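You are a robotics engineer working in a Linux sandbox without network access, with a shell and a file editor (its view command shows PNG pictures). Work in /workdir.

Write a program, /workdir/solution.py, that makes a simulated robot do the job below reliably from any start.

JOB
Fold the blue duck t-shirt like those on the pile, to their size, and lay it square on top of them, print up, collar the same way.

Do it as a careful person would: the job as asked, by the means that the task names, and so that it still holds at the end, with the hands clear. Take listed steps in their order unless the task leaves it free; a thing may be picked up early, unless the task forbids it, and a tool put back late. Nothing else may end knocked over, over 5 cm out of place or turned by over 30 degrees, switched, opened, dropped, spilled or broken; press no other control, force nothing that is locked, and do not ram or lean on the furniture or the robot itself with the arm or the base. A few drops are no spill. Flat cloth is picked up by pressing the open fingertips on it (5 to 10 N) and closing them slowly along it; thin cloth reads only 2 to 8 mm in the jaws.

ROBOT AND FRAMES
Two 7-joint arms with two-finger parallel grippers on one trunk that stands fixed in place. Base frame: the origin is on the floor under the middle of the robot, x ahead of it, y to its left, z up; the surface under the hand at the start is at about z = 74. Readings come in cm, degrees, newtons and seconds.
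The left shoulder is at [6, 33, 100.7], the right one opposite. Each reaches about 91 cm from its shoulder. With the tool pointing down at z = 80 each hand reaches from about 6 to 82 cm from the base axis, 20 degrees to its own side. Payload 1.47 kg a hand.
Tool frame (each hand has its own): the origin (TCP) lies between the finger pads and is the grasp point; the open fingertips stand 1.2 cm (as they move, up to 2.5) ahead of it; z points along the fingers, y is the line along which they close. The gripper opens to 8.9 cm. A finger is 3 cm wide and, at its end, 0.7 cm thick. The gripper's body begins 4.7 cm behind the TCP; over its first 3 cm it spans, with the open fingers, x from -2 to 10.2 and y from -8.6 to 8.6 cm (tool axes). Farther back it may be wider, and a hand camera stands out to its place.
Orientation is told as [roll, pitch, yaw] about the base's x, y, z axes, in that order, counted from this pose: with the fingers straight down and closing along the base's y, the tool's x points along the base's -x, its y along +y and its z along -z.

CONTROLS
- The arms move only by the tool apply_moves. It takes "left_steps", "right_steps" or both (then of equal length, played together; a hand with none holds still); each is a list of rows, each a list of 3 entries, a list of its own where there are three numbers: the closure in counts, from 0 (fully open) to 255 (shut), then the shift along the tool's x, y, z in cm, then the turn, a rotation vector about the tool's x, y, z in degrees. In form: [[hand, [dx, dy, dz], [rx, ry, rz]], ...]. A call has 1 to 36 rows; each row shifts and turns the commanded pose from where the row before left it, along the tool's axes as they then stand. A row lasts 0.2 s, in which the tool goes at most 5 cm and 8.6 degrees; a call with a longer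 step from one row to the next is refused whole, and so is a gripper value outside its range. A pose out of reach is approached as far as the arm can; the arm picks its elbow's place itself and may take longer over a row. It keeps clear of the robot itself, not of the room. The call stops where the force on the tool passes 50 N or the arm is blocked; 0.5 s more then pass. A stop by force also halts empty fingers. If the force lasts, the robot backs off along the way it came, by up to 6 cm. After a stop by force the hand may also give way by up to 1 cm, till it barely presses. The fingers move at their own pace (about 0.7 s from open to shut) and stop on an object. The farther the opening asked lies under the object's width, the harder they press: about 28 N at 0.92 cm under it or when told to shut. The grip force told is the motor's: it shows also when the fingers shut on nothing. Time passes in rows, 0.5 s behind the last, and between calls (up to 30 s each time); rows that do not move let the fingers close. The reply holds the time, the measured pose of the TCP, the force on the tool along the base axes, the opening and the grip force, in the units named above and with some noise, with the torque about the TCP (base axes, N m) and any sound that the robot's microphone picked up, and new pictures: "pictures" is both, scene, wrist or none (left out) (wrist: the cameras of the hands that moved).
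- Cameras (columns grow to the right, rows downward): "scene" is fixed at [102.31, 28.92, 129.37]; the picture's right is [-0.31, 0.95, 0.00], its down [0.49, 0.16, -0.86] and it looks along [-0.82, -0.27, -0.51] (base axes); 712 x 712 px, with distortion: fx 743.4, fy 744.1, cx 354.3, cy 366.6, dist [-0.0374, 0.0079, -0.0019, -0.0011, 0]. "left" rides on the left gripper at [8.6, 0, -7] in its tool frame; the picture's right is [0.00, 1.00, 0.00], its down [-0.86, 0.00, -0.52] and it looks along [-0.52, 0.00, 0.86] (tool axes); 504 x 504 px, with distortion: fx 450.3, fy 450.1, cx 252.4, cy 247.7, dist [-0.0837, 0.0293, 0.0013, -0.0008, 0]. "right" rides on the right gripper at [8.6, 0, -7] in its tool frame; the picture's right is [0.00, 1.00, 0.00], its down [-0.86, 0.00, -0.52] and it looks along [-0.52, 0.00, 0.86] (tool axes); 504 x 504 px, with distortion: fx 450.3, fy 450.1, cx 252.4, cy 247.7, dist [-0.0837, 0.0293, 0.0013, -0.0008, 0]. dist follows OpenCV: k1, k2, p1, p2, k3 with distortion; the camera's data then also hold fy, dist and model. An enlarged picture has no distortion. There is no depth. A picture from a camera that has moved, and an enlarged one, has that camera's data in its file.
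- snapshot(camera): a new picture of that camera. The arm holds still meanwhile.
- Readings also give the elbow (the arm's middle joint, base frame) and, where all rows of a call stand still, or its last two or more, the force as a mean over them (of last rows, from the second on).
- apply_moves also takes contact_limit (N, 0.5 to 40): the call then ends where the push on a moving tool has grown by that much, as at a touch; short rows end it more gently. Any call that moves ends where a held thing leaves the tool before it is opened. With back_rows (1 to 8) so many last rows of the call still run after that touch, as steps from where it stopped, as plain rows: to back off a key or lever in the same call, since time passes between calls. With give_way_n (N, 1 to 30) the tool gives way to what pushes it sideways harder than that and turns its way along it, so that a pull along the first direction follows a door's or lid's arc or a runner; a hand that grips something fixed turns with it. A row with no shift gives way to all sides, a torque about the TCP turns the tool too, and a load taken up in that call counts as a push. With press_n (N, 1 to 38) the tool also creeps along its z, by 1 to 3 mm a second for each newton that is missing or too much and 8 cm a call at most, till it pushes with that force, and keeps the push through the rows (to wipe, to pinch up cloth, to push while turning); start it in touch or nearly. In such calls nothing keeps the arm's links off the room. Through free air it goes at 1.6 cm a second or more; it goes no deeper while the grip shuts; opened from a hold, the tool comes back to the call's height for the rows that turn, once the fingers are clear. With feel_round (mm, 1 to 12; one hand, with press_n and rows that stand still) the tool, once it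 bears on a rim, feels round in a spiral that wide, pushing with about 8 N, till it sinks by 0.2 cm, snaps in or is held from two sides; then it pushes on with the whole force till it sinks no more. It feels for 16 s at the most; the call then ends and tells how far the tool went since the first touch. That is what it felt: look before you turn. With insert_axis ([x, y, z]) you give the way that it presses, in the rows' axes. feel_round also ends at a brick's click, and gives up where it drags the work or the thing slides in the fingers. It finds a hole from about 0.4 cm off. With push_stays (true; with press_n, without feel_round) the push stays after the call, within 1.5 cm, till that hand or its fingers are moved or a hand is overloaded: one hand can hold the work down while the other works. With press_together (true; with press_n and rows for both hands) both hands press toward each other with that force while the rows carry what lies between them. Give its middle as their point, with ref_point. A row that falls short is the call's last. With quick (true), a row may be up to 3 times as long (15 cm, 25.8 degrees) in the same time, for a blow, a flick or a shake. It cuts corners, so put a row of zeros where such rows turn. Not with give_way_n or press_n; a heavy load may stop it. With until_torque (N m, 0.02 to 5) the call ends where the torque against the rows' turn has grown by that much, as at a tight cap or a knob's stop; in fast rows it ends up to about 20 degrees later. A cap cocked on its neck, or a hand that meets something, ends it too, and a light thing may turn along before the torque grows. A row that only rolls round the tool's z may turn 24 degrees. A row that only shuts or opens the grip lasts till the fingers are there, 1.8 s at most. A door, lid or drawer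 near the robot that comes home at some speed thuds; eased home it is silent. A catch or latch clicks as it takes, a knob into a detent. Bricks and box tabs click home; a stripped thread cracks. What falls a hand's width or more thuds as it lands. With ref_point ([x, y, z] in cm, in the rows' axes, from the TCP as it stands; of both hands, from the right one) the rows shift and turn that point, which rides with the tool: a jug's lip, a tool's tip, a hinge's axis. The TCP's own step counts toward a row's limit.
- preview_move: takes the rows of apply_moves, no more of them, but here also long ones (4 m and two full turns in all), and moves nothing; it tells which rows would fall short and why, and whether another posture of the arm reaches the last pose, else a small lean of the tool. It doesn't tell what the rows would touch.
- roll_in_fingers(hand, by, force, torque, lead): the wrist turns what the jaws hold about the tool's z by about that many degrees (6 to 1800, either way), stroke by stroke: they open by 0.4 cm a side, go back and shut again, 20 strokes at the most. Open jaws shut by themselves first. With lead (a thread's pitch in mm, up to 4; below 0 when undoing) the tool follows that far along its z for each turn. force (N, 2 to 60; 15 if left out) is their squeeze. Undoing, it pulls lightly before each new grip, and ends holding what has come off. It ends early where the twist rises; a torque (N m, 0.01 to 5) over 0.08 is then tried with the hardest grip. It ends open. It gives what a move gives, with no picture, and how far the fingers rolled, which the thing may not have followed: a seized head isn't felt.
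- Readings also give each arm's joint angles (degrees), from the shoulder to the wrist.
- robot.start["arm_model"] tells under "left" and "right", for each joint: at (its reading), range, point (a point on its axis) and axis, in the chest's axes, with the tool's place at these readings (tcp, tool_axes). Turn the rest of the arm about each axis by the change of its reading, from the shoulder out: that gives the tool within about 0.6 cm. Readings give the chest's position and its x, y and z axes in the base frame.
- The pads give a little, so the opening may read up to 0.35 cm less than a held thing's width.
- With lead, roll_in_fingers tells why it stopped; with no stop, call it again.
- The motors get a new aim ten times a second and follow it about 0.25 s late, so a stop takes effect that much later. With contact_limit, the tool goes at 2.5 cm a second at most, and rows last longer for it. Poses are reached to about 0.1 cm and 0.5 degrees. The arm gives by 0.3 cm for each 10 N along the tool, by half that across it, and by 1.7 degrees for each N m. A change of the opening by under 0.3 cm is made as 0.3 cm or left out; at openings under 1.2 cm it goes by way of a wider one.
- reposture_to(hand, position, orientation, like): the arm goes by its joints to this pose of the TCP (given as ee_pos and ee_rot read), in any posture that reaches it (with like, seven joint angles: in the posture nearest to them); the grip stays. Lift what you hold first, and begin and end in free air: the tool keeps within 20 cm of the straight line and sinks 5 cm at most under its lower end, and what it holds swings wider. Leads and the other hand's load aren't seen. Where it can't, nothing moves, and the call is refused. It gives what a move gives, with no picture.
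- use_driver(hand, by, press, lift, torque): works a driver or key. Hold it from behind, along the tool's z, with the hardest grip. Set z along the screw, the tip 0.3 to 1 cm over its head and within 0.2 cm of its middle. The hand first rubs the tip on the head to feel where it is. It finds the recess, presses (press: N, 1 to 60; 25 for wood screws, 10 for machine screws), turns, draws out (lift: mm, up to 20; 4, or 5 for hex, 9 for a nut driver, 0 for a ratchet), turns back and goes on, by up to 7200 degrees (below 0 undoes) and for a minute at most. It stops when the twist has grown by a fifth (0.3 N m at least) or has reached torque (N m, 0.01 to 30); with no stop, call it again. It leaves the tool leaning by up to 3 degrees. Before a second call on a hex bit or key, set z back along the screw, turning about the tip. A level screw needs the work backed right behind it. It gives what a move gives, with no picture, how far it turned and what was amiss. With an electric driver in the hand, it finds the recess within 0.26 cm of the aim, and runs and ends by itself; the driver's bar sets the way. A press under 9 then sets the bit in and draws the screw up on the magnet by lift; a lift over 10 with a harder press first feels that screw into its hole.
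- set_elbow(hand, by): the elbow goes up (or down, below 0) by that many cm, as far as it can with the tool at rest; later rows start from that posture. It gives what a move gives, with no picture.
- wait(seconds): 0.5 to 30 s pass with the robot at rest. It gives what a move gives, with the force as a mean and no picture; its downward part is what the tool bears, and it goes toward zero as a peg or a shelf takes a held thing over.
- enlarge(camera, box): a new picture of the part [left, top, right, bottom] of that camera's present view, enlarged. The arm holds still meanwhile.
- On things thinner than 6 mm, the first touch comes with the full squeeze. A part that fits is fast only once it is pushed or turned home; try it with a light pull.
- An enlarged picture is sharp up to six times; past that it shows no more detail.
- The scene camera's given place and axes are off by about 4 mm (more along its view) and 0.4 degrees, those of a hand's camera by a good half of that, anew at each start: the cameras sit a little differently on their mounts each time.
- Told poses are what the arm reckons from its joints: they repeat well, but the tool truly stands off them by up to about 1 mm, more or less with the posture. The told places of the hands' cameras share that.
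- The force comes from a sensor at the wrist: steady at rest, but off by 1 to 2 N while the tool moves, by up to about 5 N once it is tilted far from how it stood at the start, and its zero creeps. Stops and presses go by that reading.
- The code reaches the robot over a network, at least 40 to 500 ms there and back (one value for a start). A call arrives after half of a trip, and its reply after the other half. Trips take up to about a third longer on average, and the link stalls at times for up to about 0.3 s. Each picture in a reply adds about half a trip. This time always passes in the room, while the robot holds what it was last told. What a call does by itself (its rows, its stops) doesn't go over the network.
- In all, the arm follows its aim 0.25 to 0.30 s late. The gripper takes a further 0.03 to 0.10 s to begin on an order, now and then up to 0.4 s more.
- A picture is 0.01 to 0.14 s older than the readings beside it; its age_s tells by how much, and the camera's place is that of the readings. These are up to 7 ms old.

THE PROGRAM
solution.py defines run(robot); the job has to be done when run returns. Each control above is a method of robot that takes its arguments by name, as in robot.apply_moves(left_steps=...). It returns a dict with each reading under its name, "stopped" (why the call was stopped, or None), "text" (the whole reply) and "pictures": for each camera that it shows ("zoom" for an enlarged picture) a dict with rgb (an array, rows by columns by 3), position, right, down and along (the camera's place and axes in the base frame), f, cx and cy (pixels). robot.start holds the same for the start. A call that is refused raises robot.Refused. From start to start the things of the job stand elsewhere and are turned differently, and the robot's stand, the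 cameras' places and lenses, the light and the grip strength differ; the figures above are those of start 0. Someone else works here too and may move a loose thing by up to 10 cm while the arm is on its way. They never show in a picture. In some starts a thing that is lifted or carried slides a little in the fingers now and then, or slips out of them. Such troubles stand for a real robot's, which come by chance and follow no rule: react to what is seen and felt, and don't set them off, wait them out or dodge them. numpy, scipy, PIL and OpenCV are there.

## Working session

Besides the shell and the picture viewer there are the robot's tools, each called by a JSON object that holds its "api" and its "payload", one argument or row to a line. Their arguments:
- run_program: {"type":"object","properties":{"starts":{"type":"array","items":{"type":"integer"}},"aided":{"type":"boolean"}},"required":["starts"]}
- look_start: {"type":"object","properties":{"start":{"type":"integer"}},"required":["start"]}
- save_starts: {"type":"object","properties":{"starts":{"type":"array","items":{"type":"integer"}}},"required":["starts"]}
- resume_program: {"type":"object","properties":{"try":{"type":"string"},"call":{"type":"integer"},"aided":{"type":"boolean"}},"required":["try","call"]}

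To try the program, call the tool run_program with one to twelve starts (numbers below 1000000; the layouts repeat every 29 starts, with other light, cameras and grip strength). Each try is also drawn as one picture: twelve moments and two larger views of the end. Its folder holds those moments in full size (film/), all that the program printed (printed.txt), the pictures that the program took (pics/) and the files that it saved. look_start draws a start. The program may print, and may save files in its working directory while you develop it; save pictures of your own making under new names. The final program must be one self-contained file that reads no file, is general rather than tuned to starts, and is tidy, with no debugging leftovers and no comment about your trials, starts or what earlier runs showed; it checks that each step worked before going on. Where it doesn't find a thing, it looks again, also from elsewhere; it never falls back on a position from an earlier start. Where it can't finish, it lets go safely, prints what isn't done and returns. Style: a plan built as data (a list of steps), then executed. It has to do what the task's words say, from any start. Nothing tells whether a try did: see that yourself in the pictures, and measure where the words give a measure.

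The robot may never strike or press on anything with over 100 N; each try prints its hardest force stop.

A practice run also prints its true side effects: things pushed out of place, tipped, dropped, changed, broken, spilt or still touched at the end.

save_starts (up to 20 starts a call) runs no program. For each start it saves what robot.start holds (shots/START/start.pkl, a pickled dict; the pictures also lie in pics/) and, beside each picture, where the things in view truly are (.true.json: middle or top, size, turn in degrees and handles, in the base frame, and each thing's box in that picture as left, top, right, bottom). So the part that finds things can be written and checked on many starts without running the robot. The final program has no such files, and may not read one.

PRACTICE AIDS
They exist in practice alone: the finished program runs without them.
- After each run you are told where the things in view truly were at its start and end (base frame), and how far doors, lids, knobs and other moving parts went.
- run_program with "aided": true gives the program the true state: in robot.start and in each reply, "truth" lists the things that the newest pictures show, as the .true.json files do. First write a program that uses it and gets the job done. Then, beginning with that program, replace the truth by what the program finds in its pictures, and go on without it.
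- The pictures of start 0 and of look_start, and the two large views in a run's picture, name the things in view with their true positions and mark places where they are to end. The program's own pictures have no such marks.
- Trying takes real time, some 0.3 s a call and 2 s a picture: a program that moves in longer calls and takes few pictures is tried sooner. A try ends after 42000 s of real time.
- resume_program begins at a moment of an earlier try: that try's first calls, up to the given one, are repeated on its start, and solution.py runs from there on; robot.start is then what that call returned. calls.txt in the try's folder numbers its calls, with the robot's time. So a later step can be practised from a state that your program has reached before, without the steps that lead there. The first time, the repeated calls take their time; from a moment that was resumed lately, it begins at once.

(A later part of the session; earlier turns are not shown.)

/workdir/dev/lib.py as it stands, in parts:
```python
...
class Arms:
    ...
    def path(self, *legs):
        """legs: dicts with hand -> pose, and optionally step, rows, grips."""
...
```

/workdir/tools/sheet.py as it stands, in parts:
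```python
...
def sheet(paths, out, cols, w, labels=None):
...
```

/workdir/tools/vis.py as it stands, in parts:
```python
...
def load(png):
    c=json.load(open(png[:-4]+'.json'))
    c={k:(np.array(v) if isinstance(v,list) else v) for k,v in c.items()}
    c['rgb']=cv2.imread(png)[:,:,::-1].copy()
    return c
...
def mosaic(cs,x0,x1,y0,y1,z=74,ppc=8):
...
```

View /workdir/runs/018_start0/film.png

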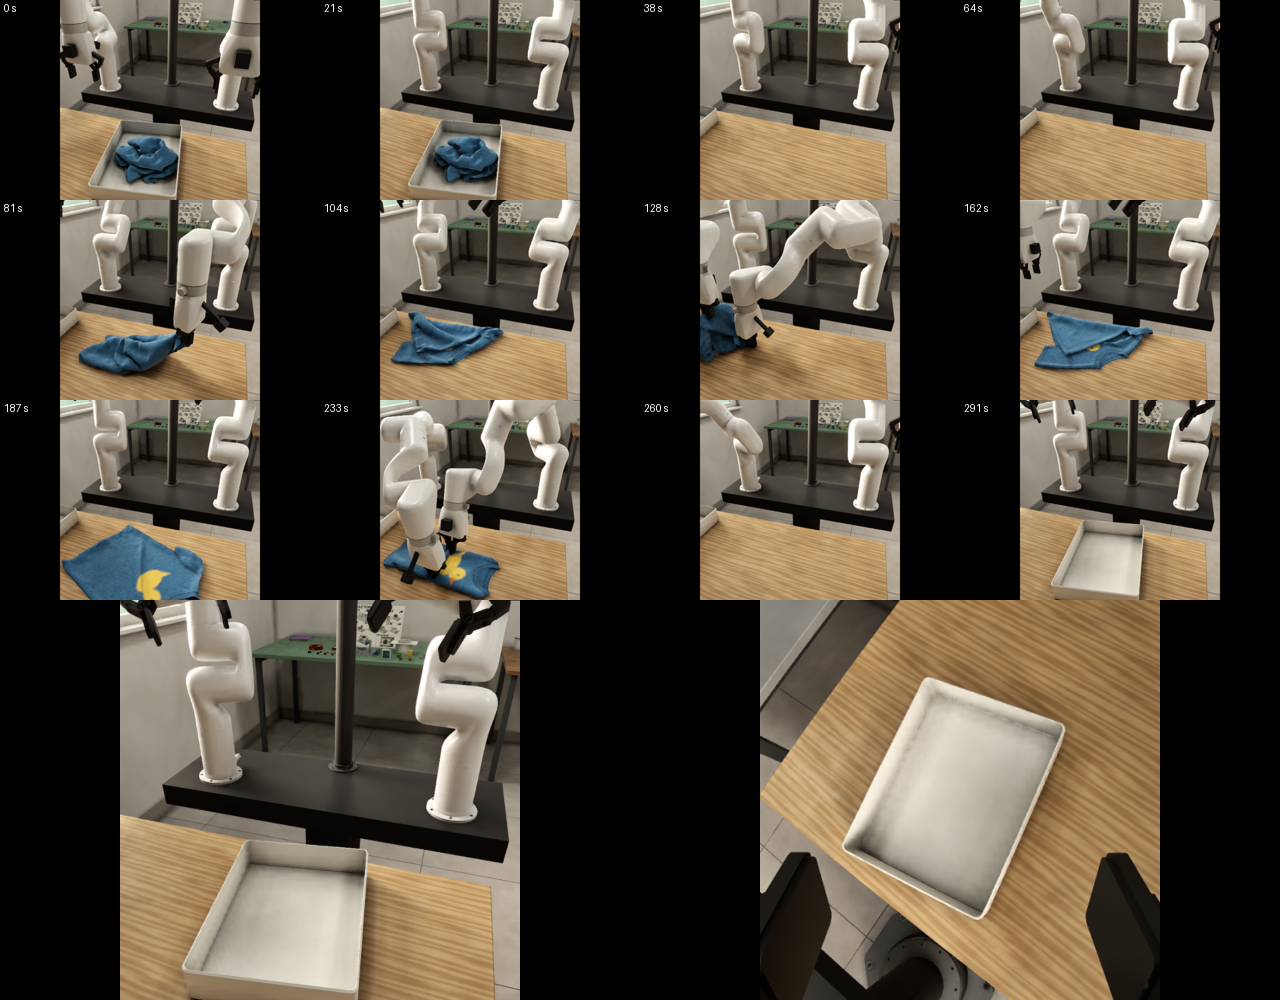

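```bash
cd /workdir; for s in 1 3 5 6 8 10 13 16; do echo "=== $s"; grep -v '^   *t=\|^  settle\|^   t=\|^tray\|^pile\|^touch\|stopped in row 9\|^STEP find\|^STEP slide' runs/018_start$s/log.txt | cut -c1-220 ; done | head -220; ls runs/018_start0/pics | grep png | tr '\n' ' '
```

```text
=== 1
variant 1
edges 32.8 32.6
STEP shake the shirt out t 59.0 real 693
look [55.5, -51.9] area 249 duck 0 True
tip left [55.2, -12.1] [0.3, -1.0]
span 21.0
tip right [52.7, -18.8] [-0.3, 1.0]
span 40.8
look [44.4, -3.3] area 783 duck 0 True
neck 3.0 [50.2, 11.0] 50.8
STEP lay it flat, print up t 121.5 real 4099
shoulders [39.0, 16.6] [57.3, 0.9] (np.float64(70.0884468946748), np.float64(7.5)) (np.float64(19.116386496160672), np.float64(7.5)) span 21.8 flip 0
choose spread 576 120 cost 10.7 strain 0.0 {} 1 -4.2 [72.8, 5.7] (0, 0)
look [63.1, -5.5] area 1143 duck 57 True
neck 0.4 [77.1, 9.8] 47.4
flat 43.7 skew -3.7 sides [[-15.3, -14.9, -14.5, -14.2], [14.7, 15.2, 15.0, 14.3]] 8 ends [-42.6, -42.1, -41.4, -40.4, -39.3, -38.2, -36.7] 7 sleeves [-18.0, 16.3]
neck 0.4 [77.1, 9.8] 47.4
STEP lay it flat, print up t 150.7 real 5034
shoulders [66.2, 14.8] [83.8, -0.9] (np.float64(56.668948994331004), np.float64(7.0)) (np.float64(15.889124364960551), np.float64(7.5)) span 21.4 flip 0
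choose spread 576 480 cost 10.7 strain 285.4 {7: 259.5, 8: 5.8, 9: 10.8, 10: 6.5, 14: 2.8} 1 -3.2 [72.8, 5.7] (0, 0)
SETBACK the arms cannot reach that
look [63.1, -5.5] area 1146 duck 57 True
neck 0.3 [77.0, 9.8] 47.2
flat 43.8 skew -3.4 sides [[-15.3, -14.9, -14.5, -14.3], [14.7, 15.2, 15.1, 14.3]] 8 ends [-42.6, -42.1, -41.4, -40.4, -39.4, -38.2, -36.8] 7 sleeves [-18.0, 16.4]
neck 0.3 [77.0, 9.8] 47.2
STEP lay it flat, print up t 163.4 real 5072
shoulders [66.3, 14.8] [83.8, -0.7] (np.float64(57.81186048357762), np.float64(7.0)) (np.float64(15.083728343379164), np.float64(7.5)) span 21.4 flip 0
choose spread 576 480 cost 12.5 strain 1176.6 {7: 1083.9, 8: 7.0, 9: 11.7, 10: 7.9, 11: 0.5, 12: 56.1, 14: 9.7} 1 -3.5 [72.8, 9.7] (0, 1)
SETBACK the arms cannot reach that
look [63.1, -5.5] area 1145 duck 57 True
neck 0.4 [77.1, 9.8] 47.1
flat 43.6 skew -3.5 sides [[-15.3, -15.0, -14.5, -14.3], [14.7, 15.2, 15.1, 14.3]] 8 ends [-42.6, -42.1, -41.4, -40.4, -39.4, -38.3, -36.8] 7 sleeves [-18.0, 16.4]
neck 0.4 [77.1, 9.8] 47.1
=== 3
variant 1
edges 27.8 17.3
STEP shake the shirt out t 56.2 real 585
look [50.8, -59.6] area 246 duck 0 True
tip left [52.4, -13.0] [-0.3, -1.0]
span 21.6
tip right [53.3, -14.6] [-0.0, 1.0]
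span 35.4
look [40.7, -8.6] area 566 duck 0 True
neck 15.6 [49.8, -4.8] 25.4
STEP shake the shirt out t 123.8 real 4614
look [40.7, -8.6] area 555 duck 0 True
tip left [44.6, -16.6] [0.2, -1.0]
span 19.5
tip right [44.8, -21.8] [0.1, 1.0]
span 42.1
look [47.1, -5.5] area 917 duck 11 True
neck 0.1 [56.1, 8.0] 43.2
STEP lay it flat, print up t 180.2 real 7413
shoulders [45.1, 13.8] [62.1, -3.0] (np.float64(76.04353333539134), np.float64(7.5)) (np.float64(19.1105845907462), np.float64(7.5)) span 21.8 flip 0
choose spread 576 120 cost 7.6 strain 0.0 {} 1 -0.3 [67.8, -1.9] (0, 0)
look [55.5, -13.5] area 1348 duck 63 True
neck 0.1 [71.3, 1.7] 43.5
flat 44.0 skew 0.5 sides [[-15.4, -15.5, -15.5, -15.6], [15.6, 15.6, 15.5, 15.4]] 8 ends [-43.1, -43.1, -43.1, -43.0, -42.9, -42.8, -42.9] 7 sleeves [-20.1, 19.9]
STEP fold the sides under t 207.8 real 8089
choose fold_sides 144 120 cost 7.8 strain 1.3 {4: 0.3, 10: 0.5, 11: 0.4} 1 left 85 [56.8, -4.9]
look [57.6, -5.3] area 695 duck 61 True
box [57.8, -4.6] 85.7 43.3 16.4 bulge 0.8 fill 1.0 notch 0.3 [21.8, 0.6] duck [7.2, -0.3]
STEP fold it in half t 242.2 real 8697
choose fold_half 156 120 cost 3.4 strain 1.5 {14: 1.5} 85.7 [51.8, -4.9]
look [52.2, 4.1] area 392 duck 33 True
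box [52.1, 4.1] 87.9 22.1 18.7 bulge 1.0 fill 1.0 notch 0.1 [11.1, -0.8] duck [-2.7, -0.6]
box [52.1, 4.1] 87.9 22.1 18.7 bulge 1.0 fill 1.0 notch 0.1 [11.1, -0.8] duck [-2.7, -0.6]
neck 6.2 [53.3, 15.1] 87.3
neck 6.2 [53.3, 15.1] 87.3
=== 5
variant 1
edges 38.2 17.3
STEP shake the shirt out t 53.7 real 606
look [56.5, -59.3] area 241 duck 0 True
tip left [57.6, -11.9] [-0.3, -1.0]
span 22.6
tip right [50.5, -17.4] [0.3, 1.0]
span 38.1
look [47.8, -5.7] area 557 duck 0 True
neck 8.1 [40.0, -6.2] -174.7
STEP shake the shirt out t 118.9 real 4308
look [47.9, -5.6] area 549 duck 0 True
tip left [48.2, -21.3] [0.3, -1.0]
span 17.6
tip right [48.8, -15.8] [0.3, 1.0]
span 36.9
look [53.0, -6.2] area 1013 duck 0 True
neck inf None None
=== 6
variant 3
edges 33.0 29.0
     stopped in row 8 (right hand): the force on the tool changed by as much as was asked; the commanded pose now lies on the row's line, as far along as the tool got
STEP shake the shirt out t 56.9 real 649
look [56.2, -59.4] area 242 duck 0 True
tip left [57.9, -13.8] [-0.3, -1.0]
span 21.2
tip right [52.4, -20.4] [-0.1, 1.0]
span 42.3
look [46.0, -3.8] area 861 duck 2 True
neck 0.6 [53.9, 10.4] 45.5
STEP lay it flat, print up t 119.7 real 4285
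shoulders [43.0, 14.8] [60.1, -0.3] (np.float64(67.04621359984344), np.float64(7.5)) (np.float64(18.717948439379057), np.float64(7.5)) span 21.8 flip 0
choose spread 576 120 cost 9.6 strain 0.5 {14: 0.5} 1 11.5 [65.0, 2.1] (0, 0)
look [55.3, -11.7] area 1293 duck 58 True
neck 0.6 [67.7, 7.1] 56.3
flat 56.3 skew 0.0 sides [[-15.6, -15.5, -15.6, -15.6], [15.5, 15.6, 15.6, 15.6]] 8 ends [-43.0, -42.9, -43.0, -43.1, -43.1, -43.1, -43.0] 6 sleeves [-18.0, 17.9]
STEP fold the sides under t 146.1 real 5061
choose fold_sides 144 120 cost 4.7 strain 1.9 {4: 0.8, 10: 1.1} 1 left 85 [56.0, 4.1]
look [56.2, 2.7] area 659 duck 39 True
box [56.4, 3.8] 85.5 42.3 16.2 bulge 0.3 fill 1.0 notch 13.2 [15.1, 8.3] duck [8.2, -1.3]
neck 20.5 [49.3, 19.5] -185.0
neck 20.5 [49.3, 19.5] -185.0
STEP shake the shirt out t 174.5 real 5934
look [56.2, 2.6] area 650 duck 55 True
tip right [52.8, 13.5] [0.1, 1.0]
     right hand out of reach, approached as far as the arm can: row 7 (row 7: the arm would meet the other arm; short by 3.1 cm and 7.0 degrees)
     right hand out of reach, approached as far as the arm can: row 1 (row 1: the arm would meet the other arm; short by 3.1 cm and 3.0 degrees)
     right hand out of reach, approached as far as the arm can: row 1 (row 1: the arm would meet the other arm; short by 3.2 cm and 4.0 degrees)
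     right hand out of reach, approached as far as the arm can: row 1 (row 1: the arm would meet the other arm; short by 3.2 cm and 4.0 degrees)
     right hand out of reach, approached as far as the arm can: row 1 (row 1: the arm would meet the other arm; short by 3.2 cm and 4.0 degrees)
     right hand out of reach, approached as far as the arm can: row 1 (row 1: the arm would meet the other arm; short by 3.2 cm and 4.0 degrees)
SETBACK a move was out of reach
     left hand out of reach, approached as far as the arm can: row 1 (row 1: the arm would meet the other arm; short by 4.4 cm and 0.0 degrees)
     left hand out of reach, approached as far as the arm can: row 1 (row 1: the arm would meet the other arm; short by 4.4 cm and 0.0 degrees)
     left hand out of reach, approached as far as the arm can: row 1 (row 1: the arm would meet the other arm; short by 4.4 cm and 0.0 degrees)
     left hand out of reach, approached as far as the arm can: row 1 (row 1: the arm would meet the other arm; short by 4.4 cm and 0.0 degrees)
     left hand out of reach, approached as far as the arm can: row 1 (row 1: the arm would meet the other arm; short by 4.4 cm and 0.0 degrees)
=== 8
variant 1
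edges 32.6 32.5
STEP shake the shirt out t 61.9 real 753
look [51.4, -51.3] area 252 duck 0 True
tip left [58.1, -11.1] [-0.3, -1.0]
span 21.5
tip right [52.4, -20.9] [-0.3, 1.0]
span 42.9
look [46.7, -5.3] area 798 duck 5 True
neck 32.7 [58.6, -16.5] -82.4
STEP shake the shirt out t 128.8 real 4292
look [46.7, -5.3] area 786 duck 5 True
tip left [48.6, -12.6] [-0.1, -1.0]
span 21.0
tip right [36.8, -17.1] [0.4, 0.9]
span 42.7
look [46.1, -5.2] area 813 duck 0 True
neck 6.8 [52.3, 8.2] 55.9
STEP lay it flat, print up t 191.2 real 7166
shoulders [42.1, 14.1] [59.5, -0.8] (np.float64(73.69835212170537), np.float64(7.5)) (np.float64(26.029925570056406), np.float64(7.5)) span 21.8 flip 0
choose spread 576 120 cost 10.8 strain 0.0 {} 1 -4.3 [72.6, 6.3] (0, 0)
look [63.6, -3.4] area 1122 duck 39 True
neck 0.7 [77.2, 11.1] 52.3
flat 43.3 skew -9.0 sides [[-14.3, -14.0, -13.6, -13.2], [13.5, 15.3, 14.8, 11.9]] 8 ends [-41.5, -41.1, -40.7, -40.1, -39.3, -37.9, -35.8] 7 sleeves [-18.7, 16.9]
neck 0.7 [77.2, 11.1] 52.3
STEP lay it flat, print up t 220.7 real 7991
shoulders [66.2, 15.7] [84.2, 1.2] (np.float64(64.70625943717118), np.float64(7.5)) (np.float64(24.153709132161822), np.float64(7.5)) span 21.8 flip 0
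choose spread 576 480 cost 10.8 strain 412.4 {7: 407.8, 9: 2.2, 10: 2.5} 1 -6.2 [72.6, 6.3] (0, 0)
SETBACK the arms cannot reach that
look [63.5, -3.4] area 1124 duck 35 True
neck 0.5 [77.1, 11.2] 52.4
flat 43.4 skew -9.0 sides [[-14.3, -14.1, -13.7, -13.2], [13.6, 15.4, 14.9, 11.9]] 8 ends [-41.6, -41.2, -40.7, -40.0, -39.4, -38.0, -35.9] 7 sleeves [-18.7, 16.9]
neck 0.5 [77.1, 11.2] 52.4
STEP lay it flat, print up t 233.8 real 8035
shoulders [66.0, 15.7] [84.2, 1.2] (np.float64(65.37122265193591), np.float64(7.5)) (np.float64(24.573831967560693), np.float64(7.5)) span 21.8 flip 0
choose spread 576 480 cost 10.8 strain 410.4 {7: 405.5, 9: 2.3, 10: 2.5} 1 -6.4 [72.6, 6.3] (0, 0)
SETBACK the arms cannot reach that
look [63.6, -3.4] area 1123 duck 35 True
neck 0.6 [77.1, 11.2] 52.5
flat 43.5 skew -9.0 sides [[-14.3, -14.0, -13.6, -13.2], [13.5, 15.3, 14.8, 11.8]] 8 ends [-41.5, -41.2, -40.7, -40.0, -39.3, -37.9, -35.9] 7 sleeves [-18.8, 16.9]
neck 0.6 [77.1, 11.2] 52.5
=== 10
variant 3
edges 22.6 22.2
STEP shake the shirt out t 49.7 real 663
look [48.6, -59.1] area 248 duck 0 True
tip left [51.2, -14.2] [-0.2, -1.0]
span 20.8
tip right [42.5, -14.2] [0.2, 1.0]
span 36.7
look [48.6, -4.8] area 1034 duck 0 True
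neck 33.1 [36.9, -24.8] -61.6
STEP shake the shirt out t 104.0 real 3740
look [48.5, -4.7] area 1014 duck 0 True
tip left [45.3, -11.2] [-0.3, -1.0]
span 23.2
tip right [51.0, -18.8] [0.1, 1.0]
span 40.8
look [44.2, -7.0] area 823 duck 0 True
neck 0.6 [52.9, 3.9] 36.9
STEP lay it flat, print up t 155.8 real 6197
shoulders [43.6, 12.3] [57.7, -7.6] (np.float64(54.41309168851211), np.float64(7.5)) (np.float64(12.078500074174002), np.float64(7.5)) span 21.8 flip 0
choose spread 576 120 cost 5.6 strain 0.0 {} 1 9.7 [62.6, -1.3] (0, 0)
look [48.7, -12.6] area 1351 duck 60 True
neck 0.2 [65.3, 1.5] 38.3
flat 41.6 skew 3.3 sides [[-15.7, -15.7, -15.7, -15.7], [15.5, 15.6, 15.8, 15.9]] 8 ends [-42.9, -42.9, -42.9, -42.8, -42.7, -42.6, -42.5] 7 sleeves [-18.6, 22.5]
STEP fold the sides under t 179.8 real 6831
choose fold_sides 144 120 cost 8.3 strain 1.8 {4: 0.5, 8: 1.0} 1 left 85 [57.6, -1.3]
look [57.9, -1.6] area 693 duck 62 True
box [58.0, -0.9] 84.7 43.1 16.4 bulge 1.1 fill 1.0 notch 0.4 [21.7, -0.6] duck [7.1, -1.0]
STEP fold it in half t 205.9 real 7665
choose fold_half 156 120 cost 3.0 strain 1.9 {14: 1.9} 84.7 [55.6, -1.3]
look [56.9, 6.9] area 385 duck 3 True
box [56.9, 7.0] 83.7 22.1 17.9 bulge 1.1 fill 1.0 notch 0.0 [11.1, -0.6] duck [-0.7, -1.2]
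box [56.9, 7.0] 83.7 22.1 17.9 bulge 1.1 fill 1.0 notch 0.0 [11.1, -0.6] duck [-0.7, -1.2]
neck 6.9 [58.7, 17.9] 82.5
neck 6.9 [58.7, 17.9] 82.5
=== 13
variant 1
edges 43.1 32.0
STEP shake the shirt out t 55.4 real 716
look [58.3, -51.3] area 249 duck 0 True
tip left [59.1, -11.7] [-0.2, -1.0]
span 21.0
tip right [58.1, -19.4] [-0.0, 1.0]
span 41.2
look [55.6, -6.2] area 892 duck 2 True
neck 1.1 [65.1, 5.6] 38.8
STEP lay it flat, print up t 103.4 real 3168
shoulders [55.3, 13.3] [70.0, -6.0] (np.float64(56.9685414882527), np.float64(7.5)) (np.float64(10.605818078695805), np.float64(7.5)) span 21.8 flip 0
choose spread 576 120 cost 16.4 strain 2.6 {9: 1.0, 10: 0.8, 11: 0.8} 1 22.7 [75.1, 6.4] (0, 0)
000_left.png 000_right.png 000_scene.png 004_left.png 005_right.png 007_right.png 010_right.png 012_right.png 017_left.png 018_right.png 031_right.png 043_right.png 049_left.png 049_right.png 056_left.png 056_right.png 068_left.png 069_right.png 073_left.png 074_right.png 081_left.png 081_right.png 087_left.png 087_right.png 098_left.png 099_right.png 105_scene.png 111_left.png 112_right.png 118_scene.png 124_left.png 125_right.png 131_scene.png 136_left.png 137_right.png 143_scene.png 148_right.png 149_zoom.png 153_right.png 165_left.png 166_right.png 
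```

```bash
cd /workdir; python3 tools/sheet.py tmp/a.png 4 400 $(for s in 0 2 11 20; do ls runs/018_start$s/pics/*zoom*.png | tail -1; done) $(for s in 0 2 11 20; do ls runs/018_start$s/pics/*scene.png | tail -1; done); cat tools/sheet.py; cat tools/vis.py
```

```text
import sys, cv2, numpy as np
def sheet(paths, out, cols, w, labels=None):
    ims=[]
    for i,p in enumerate(paths):
        im=cv2.imread(p) if isinstance(p,str) else p
        s=w/max(im.shape[:2])
        im=cv2.resize(im,None,fx=s,fy=s,interpolation=cv2.INTER_AREA)
        t=np.zeros((w,w,3),np.uint8); t[:im.shape[0],:im.shape[1]]=im[:w,:w]
        lab=labels[i] if labels else (p.split('/')[-1] if isinstance(p,str) else str(i))
        cv2.putText(t,lab,(4,16),0,0.5,(0,0,0),3); cv2.putText(t,lab,(4,16),0,0.5,(0,255,255),1)
        ims.append(t)
    while len(ims)%cols: ims.append(np.zeros_like(ims[0]))
    cv2.imwrite(out,np.vstack([np.hstack(ims[i:i+cols]) for i in range(0,len(ims),cols)]))
if __name__=='__main__':
    sheet(sys.argv[4:],sys.argv[1],int(sys.argv[2]),int(sys.argv[3]))
import numpy as np, cv2, json
def load(png):
    c=json.load(open(png[:-4]+'.json'))
    c={k:(np.array(v) if isinstance(v,list) else v) for k,v in c.items()}
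    c['rgb']=cv2.imread(png)[:,:,::-1].copy()
    return c
def project(c,P):
    P=np.asarray(P,float)
    d=P-c['position']
    z=d@c['along']; zz=np.maximum(z,1e-3)
    x=d@c['right']/zz; y=d@c['down']/zz
    r2=x*x+y*y
    k=c.get('dist')
    if k is not None:
        k1,k2,p1,p2,k3=k
        g=1+k1*r2+k2*r2*r2+k3*r2**3
        x,y=x*g+2*p1*x*y+p2*(r2+2*x*x), y*g+p1*(r2+2*y*y)+2*p2*x*y
    u=c['f']*x+c['cx']; v=c.get('fy',c['f'])*y+c['cy']
    bad=(z<1)|(r2>1.2)
    return np.stack([np.where(bad,-1e4,u),np.where(bad,-1e4,v)],-1)
def ortho(c,x0,x1,y0,y1,z=74,ppc=8):
    # picture as robot sees: up = +x, right = -y
    xs=x1-(np.arange(int((x1-x0)*ppc))+.5)/ppc; ys=y1-(np.arange(int((y1-y0)*ppc))+.5)/ppc
    X,Y=np.meshgrid(xs,ys,indexing='ij')
    uv=project(c,np.stack([X,Y,np.full_like(X,z)],-1)).astype(np.float32)
    im=cv2.remap(c['rgb'],uv[...,0],uv[...,1],cv2.INTER_LINEAR)
    h,w=c['rgb'].shape[:2]
    ok=(uv[...,0]>0)&(uv[...,0]<w-1)&(uv[...,1]>0)&(uv[...,1]<h-1)
    if w==504: ok&=~((uv[...,1]>310)&((uv[...,0]<100)|(uv[...,0]>400)))
    return im,ok,uv
def grid(im,x0,x1,y0,y1,ppc,step=10):
    im=im.copy()
    for x in range(int(np.ceil(x0/step))*step,int(x1)+1,step):
        r=int((x1-x)*ppc); cv2.line(im,(0,r),(im.shape[1],r),(255,255,255),1); cv2.putText(im,str(x),(2,r-2),0,.45,(255,0,255),1)
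    for y in range(int(np.ceil(y0/step))*step,int(y1)+1,step):
        r=int((y1-y)*ppc); cv2.line(im,(r,0),(r,im.shape[0]),(255,255,255),1); cv2.putText(im,str(y),(r+2,12),0,.45,(255,0,255),1)
    return im
def mosaic(cs,x0,x1,y0,y1,z=74,ppc=8):
    best=None
    for c in cs:
        im,ok,uv=ortho(c,x0,x1,y0,y1,z,ppc)
        s=np.where(ok,np.linalg.norm(uv-[c['cx'],c['cy']],axis=-1),1e9)
        if best is None: best=s; out=im*ok[...,None]
        else:
            m=s<best; out[m]=im[m]; best=np.minimum(best,s)
    return out.astype(np.uint8)
```

View /workdir/tmp/a.png

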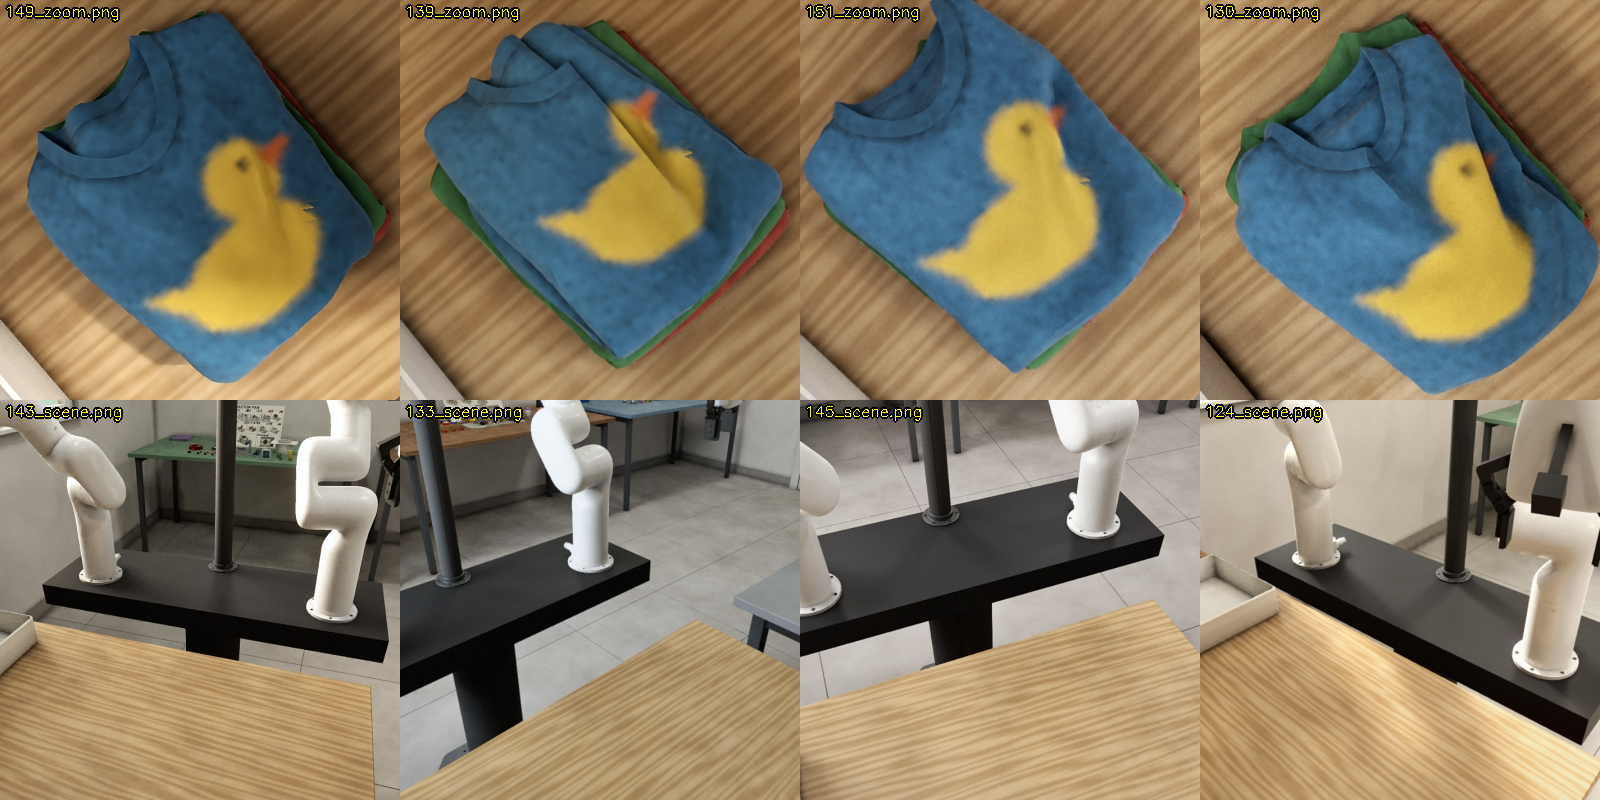

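```bash
cd /workdir; for s in 13 16; do echo "=== $s"; grep -v '^   *t=\|^  settle\|^   t=\|^tray\|^pile\|^touch\|stopped in row 9\|^STEP find\|^STEP slide' runs/018_start$s/log.txt | cut -c1-200 | tail -n +9 | head -24; done
cat > tools/looks.py <<'EOF'
"""Lists the look pairs (left+right consecutive pictures) of a run; ortho sheets."""
import sys,glob,os,re,numpy as np,cv2
sys.path.insert(0,'/workdir/tools')
import vis,sheet
def pairs(run):
    fs=sorted(glob.glob(f'/workdir/runs/{run}/pics/*.png')); out=[]
    names=[os.path.basename(f)[:-4].split('_') for f in fs]
    i=0
    while i<len(fs):
        n,c=names[i]
        if c=='left' and i+1<len(fs) and names[i+1][1]=='right' and int(names[i+1][0])==int(n)+1: out.append((int(n),'pair',fs[i:i+2])); i+=2
        else: out.append((int(n),c,[fs[i]])); i+=1
    return out
def top(files,x0=15,x1=95,y0=-45,y1=35,z=74.4,ppc=5):
    cs=[vis.load(f) for f in files]
    return vis.mosaic(cs,x0,x1,y0,y1,z,ppc)[:,:,::-1].copy()
if __name__=='__main__':
    for r in sys.argv[1:]: print(r,[(n,k) for n,k,_ in pairs(r)])
EOF
python3 tools/looks.py 018_start{0,1,2,3,5,6,8,10,11,13,16,20}
```

```text
=== 13
look [55.6, -6.2] area 892 duck 2 True
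neck 1.1 [65.1, 5.6] 38.8
STEP lay it flat, print up t 103.4 real 3168
shoulders [55.3, 13.3] [70.0, -6.0] (np.float64(56.9685414882527), np.float64(7.5)) (np.float64(10.605818078695805), np.float64(7.5)) span 21.8 flip 0
choose spread 576 120 cost 16.4 strain 2.6 {9: 1.0, 10: 0.8, 11: 0.8} 1 22.7 [75.1, 6.4] (0, 0)
look [69.9, -6.5] area 1374 duck 63 True
neck 0.3 [79.5, 13.1] 68.3
flat 64.6 skew -3.7 sides [[-15.7, -15.7, -15.6, -15.8], [15.5, 15.6, 15.8, 15.8]] 8 ends [-43.1, -42.9, -43.0, -43.1, -43.0, -42.9, -42.8] 7 sleeves [-18.4, 21.2]
STEP fold the sides under t 130.4 real 3973
choose fold_sides 144 120 cost 3.1 strain 1.7 {4: 0.6, 10: 1.2} 1 left 85 [57.1, 0.4]
look [58.1, -0.4] area 677 duck 64 True
box [58.2, 0.3] 85.1 43.6 16.0 bulge 0.6 fill 1.0 notch 0.1 [21.8, 0.5] duck [7.5, -0.1]
STEP fold it in half t 157.8 real 4859
choose fold_half 156 120 cost 3.2 strain 2.1 {14: 2.1} 85.1 [55.1, -2.6]
look [56.2, 5.9] area 378 duck 29 True
box [56.0, 6.0] 83.4 22.5 18.1 bulge 0.6 fill 0.9 notch 0.1 [11.1, -0.4] duck [-1.8, -2.6]
box [56.0, 6.0] 83.4 22.5 18.1 bulge 0.6 fill 0.9 notch 0.1 [11.1, -0.4] duck [-1.8, -2.6]
neck 8.4 [57.7, 17.0] 86.1
neck 8.4 [57.7, 17.0] 86.1
STEP shake the shirt out t 183.7 real 5785
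look [56.2, 5.9] area 381 duck 27 True
tip right [63.2, 22.2] [-0.3, 1.0]
     right hand out of reach, approached as far as the arm can: row 6 (row 6: the arm is stretched; short by 4.6 cm and 8.0 degrees)
     right hand out of reach, approached as far as the arm can: row 1 (row 1: the arm is stretched; short by 3.7 cm and 4.0 degrees)
=== 16
span 37.8
look [40.9, -6.2] area 582 duck 0 True
neck 12.2 [43.8, -22.6] -70.8
STEP shake the shirt out t 113.0 real 4320
look [41.0, -6.2] area 570 duck 0 True
tip left [47.7, -16.6] [-0.0, -1.0]
span 18.9
tip right [47.7, -22.0] [0.1, 1.0]
span 43.7
look [41.9, -7.8] area 490 duck 0 True
neck 8.6 [39.8, -28.0] -70.1
018_start0 [(0, 'left'), (0, 'right'), (0, 'scene'), (4, 'pair'), (7, 'right'), (10, 'right'), (12, 'right'), (17, 'pair'), (31, 'right'), (43, 'right'), (49, 'left'), (49, 'right'), (56, 'left'), (56, 'right'), (68, 'pair'), (73, 'pair'), (81, 'left'), (81, 'right'), (87, 'left'), (87, 'right'), (98, 'pair'), (105, 'scene'), (111, 'pair'), (118, 'scene'), (124, 'pair'), (131, 'scene'), (136, 'pair'), (143, 'scene'), (148, 'right'), (149, 'zoom'), (153, 'right'), (165, 'pair')]
018_start1 [(0, 'left'), (0, 'right'), (0, 'scene'), (4, 'pair'), (7, 'right'), (10, 'right'), (12, 'right'), (17, 'pair'), (32, 'right'), (43, 'right'), (50, 'left'), (50, 'right'), (58, 'left'), (58, 'right'), (69, 'pair'), (77, 'scene'), (83, 'pair'), (90, 'pair'), (97, 'pair')]
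018_start2 [(0, 'left'), (0, 'right'), (0, 'scene'), (4, 'pair'), (7, 'right'), (10, 'right'), (12, 'right'), (17, 'pair'), (32, 'right'), (43, 'right'), (50, 'left'), (50, 'right'), (58, 'left'), (58, 'right'), (70, 'pair'), (76, 'pair'), (83, 'left'), (83, 'right'), (90, 'left'), (90, 'right'), (100, 'pair'), (107, 'scene'), (113, 'pair'), (120, 'scene'), (126, 'pair'), (133, 'scene'), (138, 'right'), (139, 'zoom'), (144, 'right'), (155, 'pair')]
018_start3 [(0, 'left'), (0, 'right'), (0, 'scene'), (4, 'pair'), (7, 'right'), (10, 'right'), (12, 'right'), (17, 'left'), (19, 'right'), (33, 'right'), (44, 'right'), (51, 'left'), (51, 'right'), (58, 'left'), (58, 'right'), (70, 'pair'), (75, 'pair'), (83, 'left'), (83, 'right'), (89, 'left'), (89, 'right'), (99, 'pair'), (107, 'scene'), (113, 'pair'), (120, 'scene'), (126, 'pair'), (133, 'scene'), (138, 'pair')]
018_start5 [(0, 'left'), (0, 'right'), (0, 'scene'), (4, 'pair'), (7, 'right'), (10, 'right'), (12, 'right'), (17, 'pair'), (31, 'right'), (43, 'right'), (50, 'left'), (50, 'right'), (58, 'left'), (58, 'right'), (70, 'pair'), (76, 'pair'), (83, 'left'), (83, 'right'), (90, 'left'), (90, 'right'), (101, 'pair')]
018_start6 [(0, 'left'), (0, 'right'), (0, 'scene'), (4, 'pair'), (7, 'right'), (10, 'right'), (12, 'right'), (17, 'pair'), (31, 'right'), (43, 'right'), (49, 'left'), (49, 'right'), (57, 'left'), (57, 'right'), (69, 'pair'), (77, 'scene'), (83, 'pair'), (91, 'scene'), (97, 'pair'), (102, 'pair'), (110, 'left'), (110, 'right')]
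018_start8 [(0, 'left'), (0, 'right'), (0, 'scene'), (4, 'pair'), (7, 'right'), (10, 'right'), (12, 'right'), (18, 'pair'), (33, 'right'), (45, 'right'), (51, 'left'), (51, 'right'), (59, 'left'), (59, 'right'), (71, 'pair'), (77, 'pair'), (84, 'left'), (84, 'right'), (91, 'left'), (91, 'right'), (101, 'pair'), (108, 'scene'), (114, 'pair'), (121, 'pair'), (128, 'pair')]
018_start10 [(0, 'left'), (0, 'right'), (0, 'scene'), (4, 'pair'), (7, 'right'), (10, 'right'), (12, 'right'), (17, 'pair'), (30, 'right'), (42, 'right'), (48, 'left'), (48, 'right'), (56, 'left'), (56, 'right'), (67, 'pair'), (73, 'pair'), (81, 'left'), (81, 'right'), (87, 'left'), (87, 'right'), (98, 'pair'), (105, 'scene'), (111, 'pair'), (118, 'scene'), (124, 'pair'), (131, 'scene'), (136, 'pair')]
018_start11 [(0, 'left'), (0, 'right'), (0, 'scene'), (4, 'pair'), (7, 'right'), (10, 'right'), (12, 'right'), (17, 'pair'), (32, 'right'), (43, 'right'), (50, 'left'), (50, 'right'), (57, 'left'), (57, 'right'), (69, 'pair'), (75, 'pair'), (82, 'left'), (82, 'right'), (89, 'left'), (89, 'right'), (100, 'pair'), (107, 'scene'), (113, 'pair'), (120, 'scene'), (126, 'pair'), (133, 'scene'), (138, 'pair'), (145, 'scene'), (150, 'right'), (151, 'zoom'), (156, 'right'), (167, 'pair')]
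018_start13 [(0, 'left'), (0, 'right'), (0, 'scene'), (4, 'pair'), (7, 'right'), (10, 'right'), (12, 'right'), (17, 'pair'), (32, 'right'), (43, 'right'), (50, 'left'), (50, 'right'), (57, 'left'), (57, 'right'), (69, 'pair'), (77, 'scene'), (83, 'pair'), (91, 'scene'), (97, 'pair'), (105, 'scene'), (111, 'pair'), (116, 'pair'), (123, 'left'), (123, 'right')]
018_start16 [(0, 'left'), (0, 'right'), (0, 'scene'), (4, 'pair'), (7, 'right'), (10, 'right'), (12, 'right'), (17, 'pair'), (31, 'right'), (43, 'right'), (49, 'left'), (49, 'right'), (56, 'left'), (56, 'right'), (68, 'pair'), (73, 'pair'), (81, 'left'), (81, 'right'), (87, 'left'), (87, 'right'), (97, 'pair')]
018_start20 [(0, 'left'), (0, 'right'), (0, 'scene'), (4, 'pair'), (7, 'right'), (10, 'right'), (13, 'right'), (18, 'pair'), (33, 'pair'), (48, 'pair'), (56, 'left'), (56, 'right'), (64, 'left'), (64, 'right'), (75, 'pair'), (83, 'scene'), (89, 'pair'), (97, 'scene'), (103, 'pair'), (111, 'scene'), (117, 'pair'), (124, 'scene'), (129, 'right'), (130, 'zoom'), (135, 'pair'), (147, 'pair')]
```

```bash
cd /workdir; cat > tmp/v1.py <<'EOF'
import sys; sys.path.insert(0,'/workdir/tools')
import looks,sheet
L={0:[68,98],1:[69],2:[70,100],3:[70,99],5:[70,101],6:[69],8:[71,101],10:[67,98],11:[69,100],13:[69],16:[68,97],20:[75]}
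ims=[];labs=[]
for s,ns in L.items():
    P={n:f for n,k,f in looks.pairs(f'018_start{s}') if k=='pair'}
    for i,n in enumerate(ns):
        ims.append(looks.top(P[n],20,84,-36,28,ppc=5)); labs.append(f's{s} shake{i+1}')
sheet.sheet(ims,'/workdir/tmp/a.png',5,320,labs)
EOF
python3 tmp/v1.py
```

```text
(no output)
```

View /workdir/tmp/a.png

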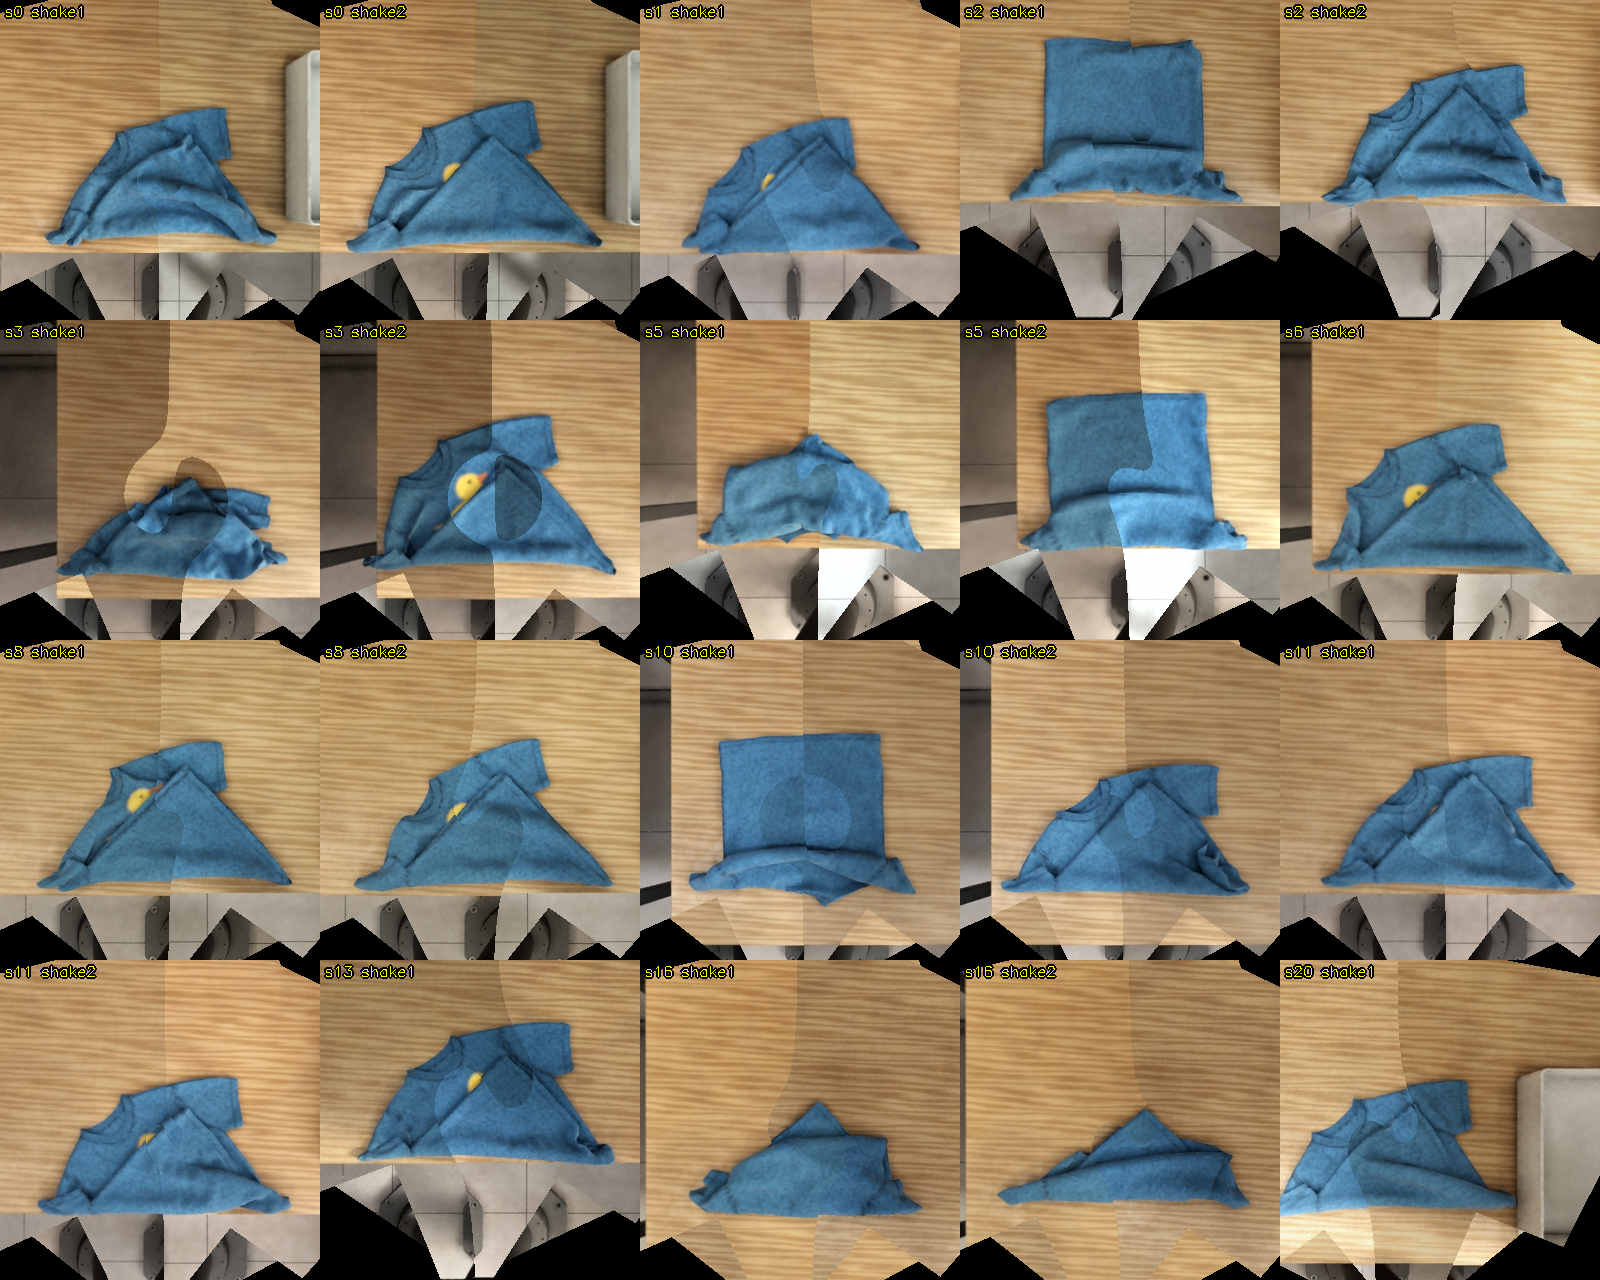

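```bash
cd /workdir; cat > tmp/v2.py <<'EOF'
import sys; sys.path.insert(0,'/workdir/tools')
import looks,sheet,cv2
L={0:111,1:83,2:113,3:113,6:83,8:114,10:111,11:113,13:83,20:89}
S={0:105,1:77,2:107,3:107,6:77,8:108,10:105,11:107,13:77,20:83}
ims=[];labs=[]
for grp in (list(L)[:5],list(L)[5:]):
  for s in grp:
    P={n:f for n,k,f in looks.pairs(f'018_start{s}') if k=='pair'}
    ims.append(looks.top(P[L[s]],20,100,-45,35,ppc=4)); labs.append(f's{s} flat')
  for s in grp:
    ims.append(cv2.imread(f'/workdir/runs/018_start{s}/pics/{S[s]:03d}_scene.png')); labs.append(f's{s} hang')
sheet.sheet(ims,'/workdir/tmp/a.png',5,320,labs)
EOF
python3 tmp/v2.py
```

```text
(no output)
```

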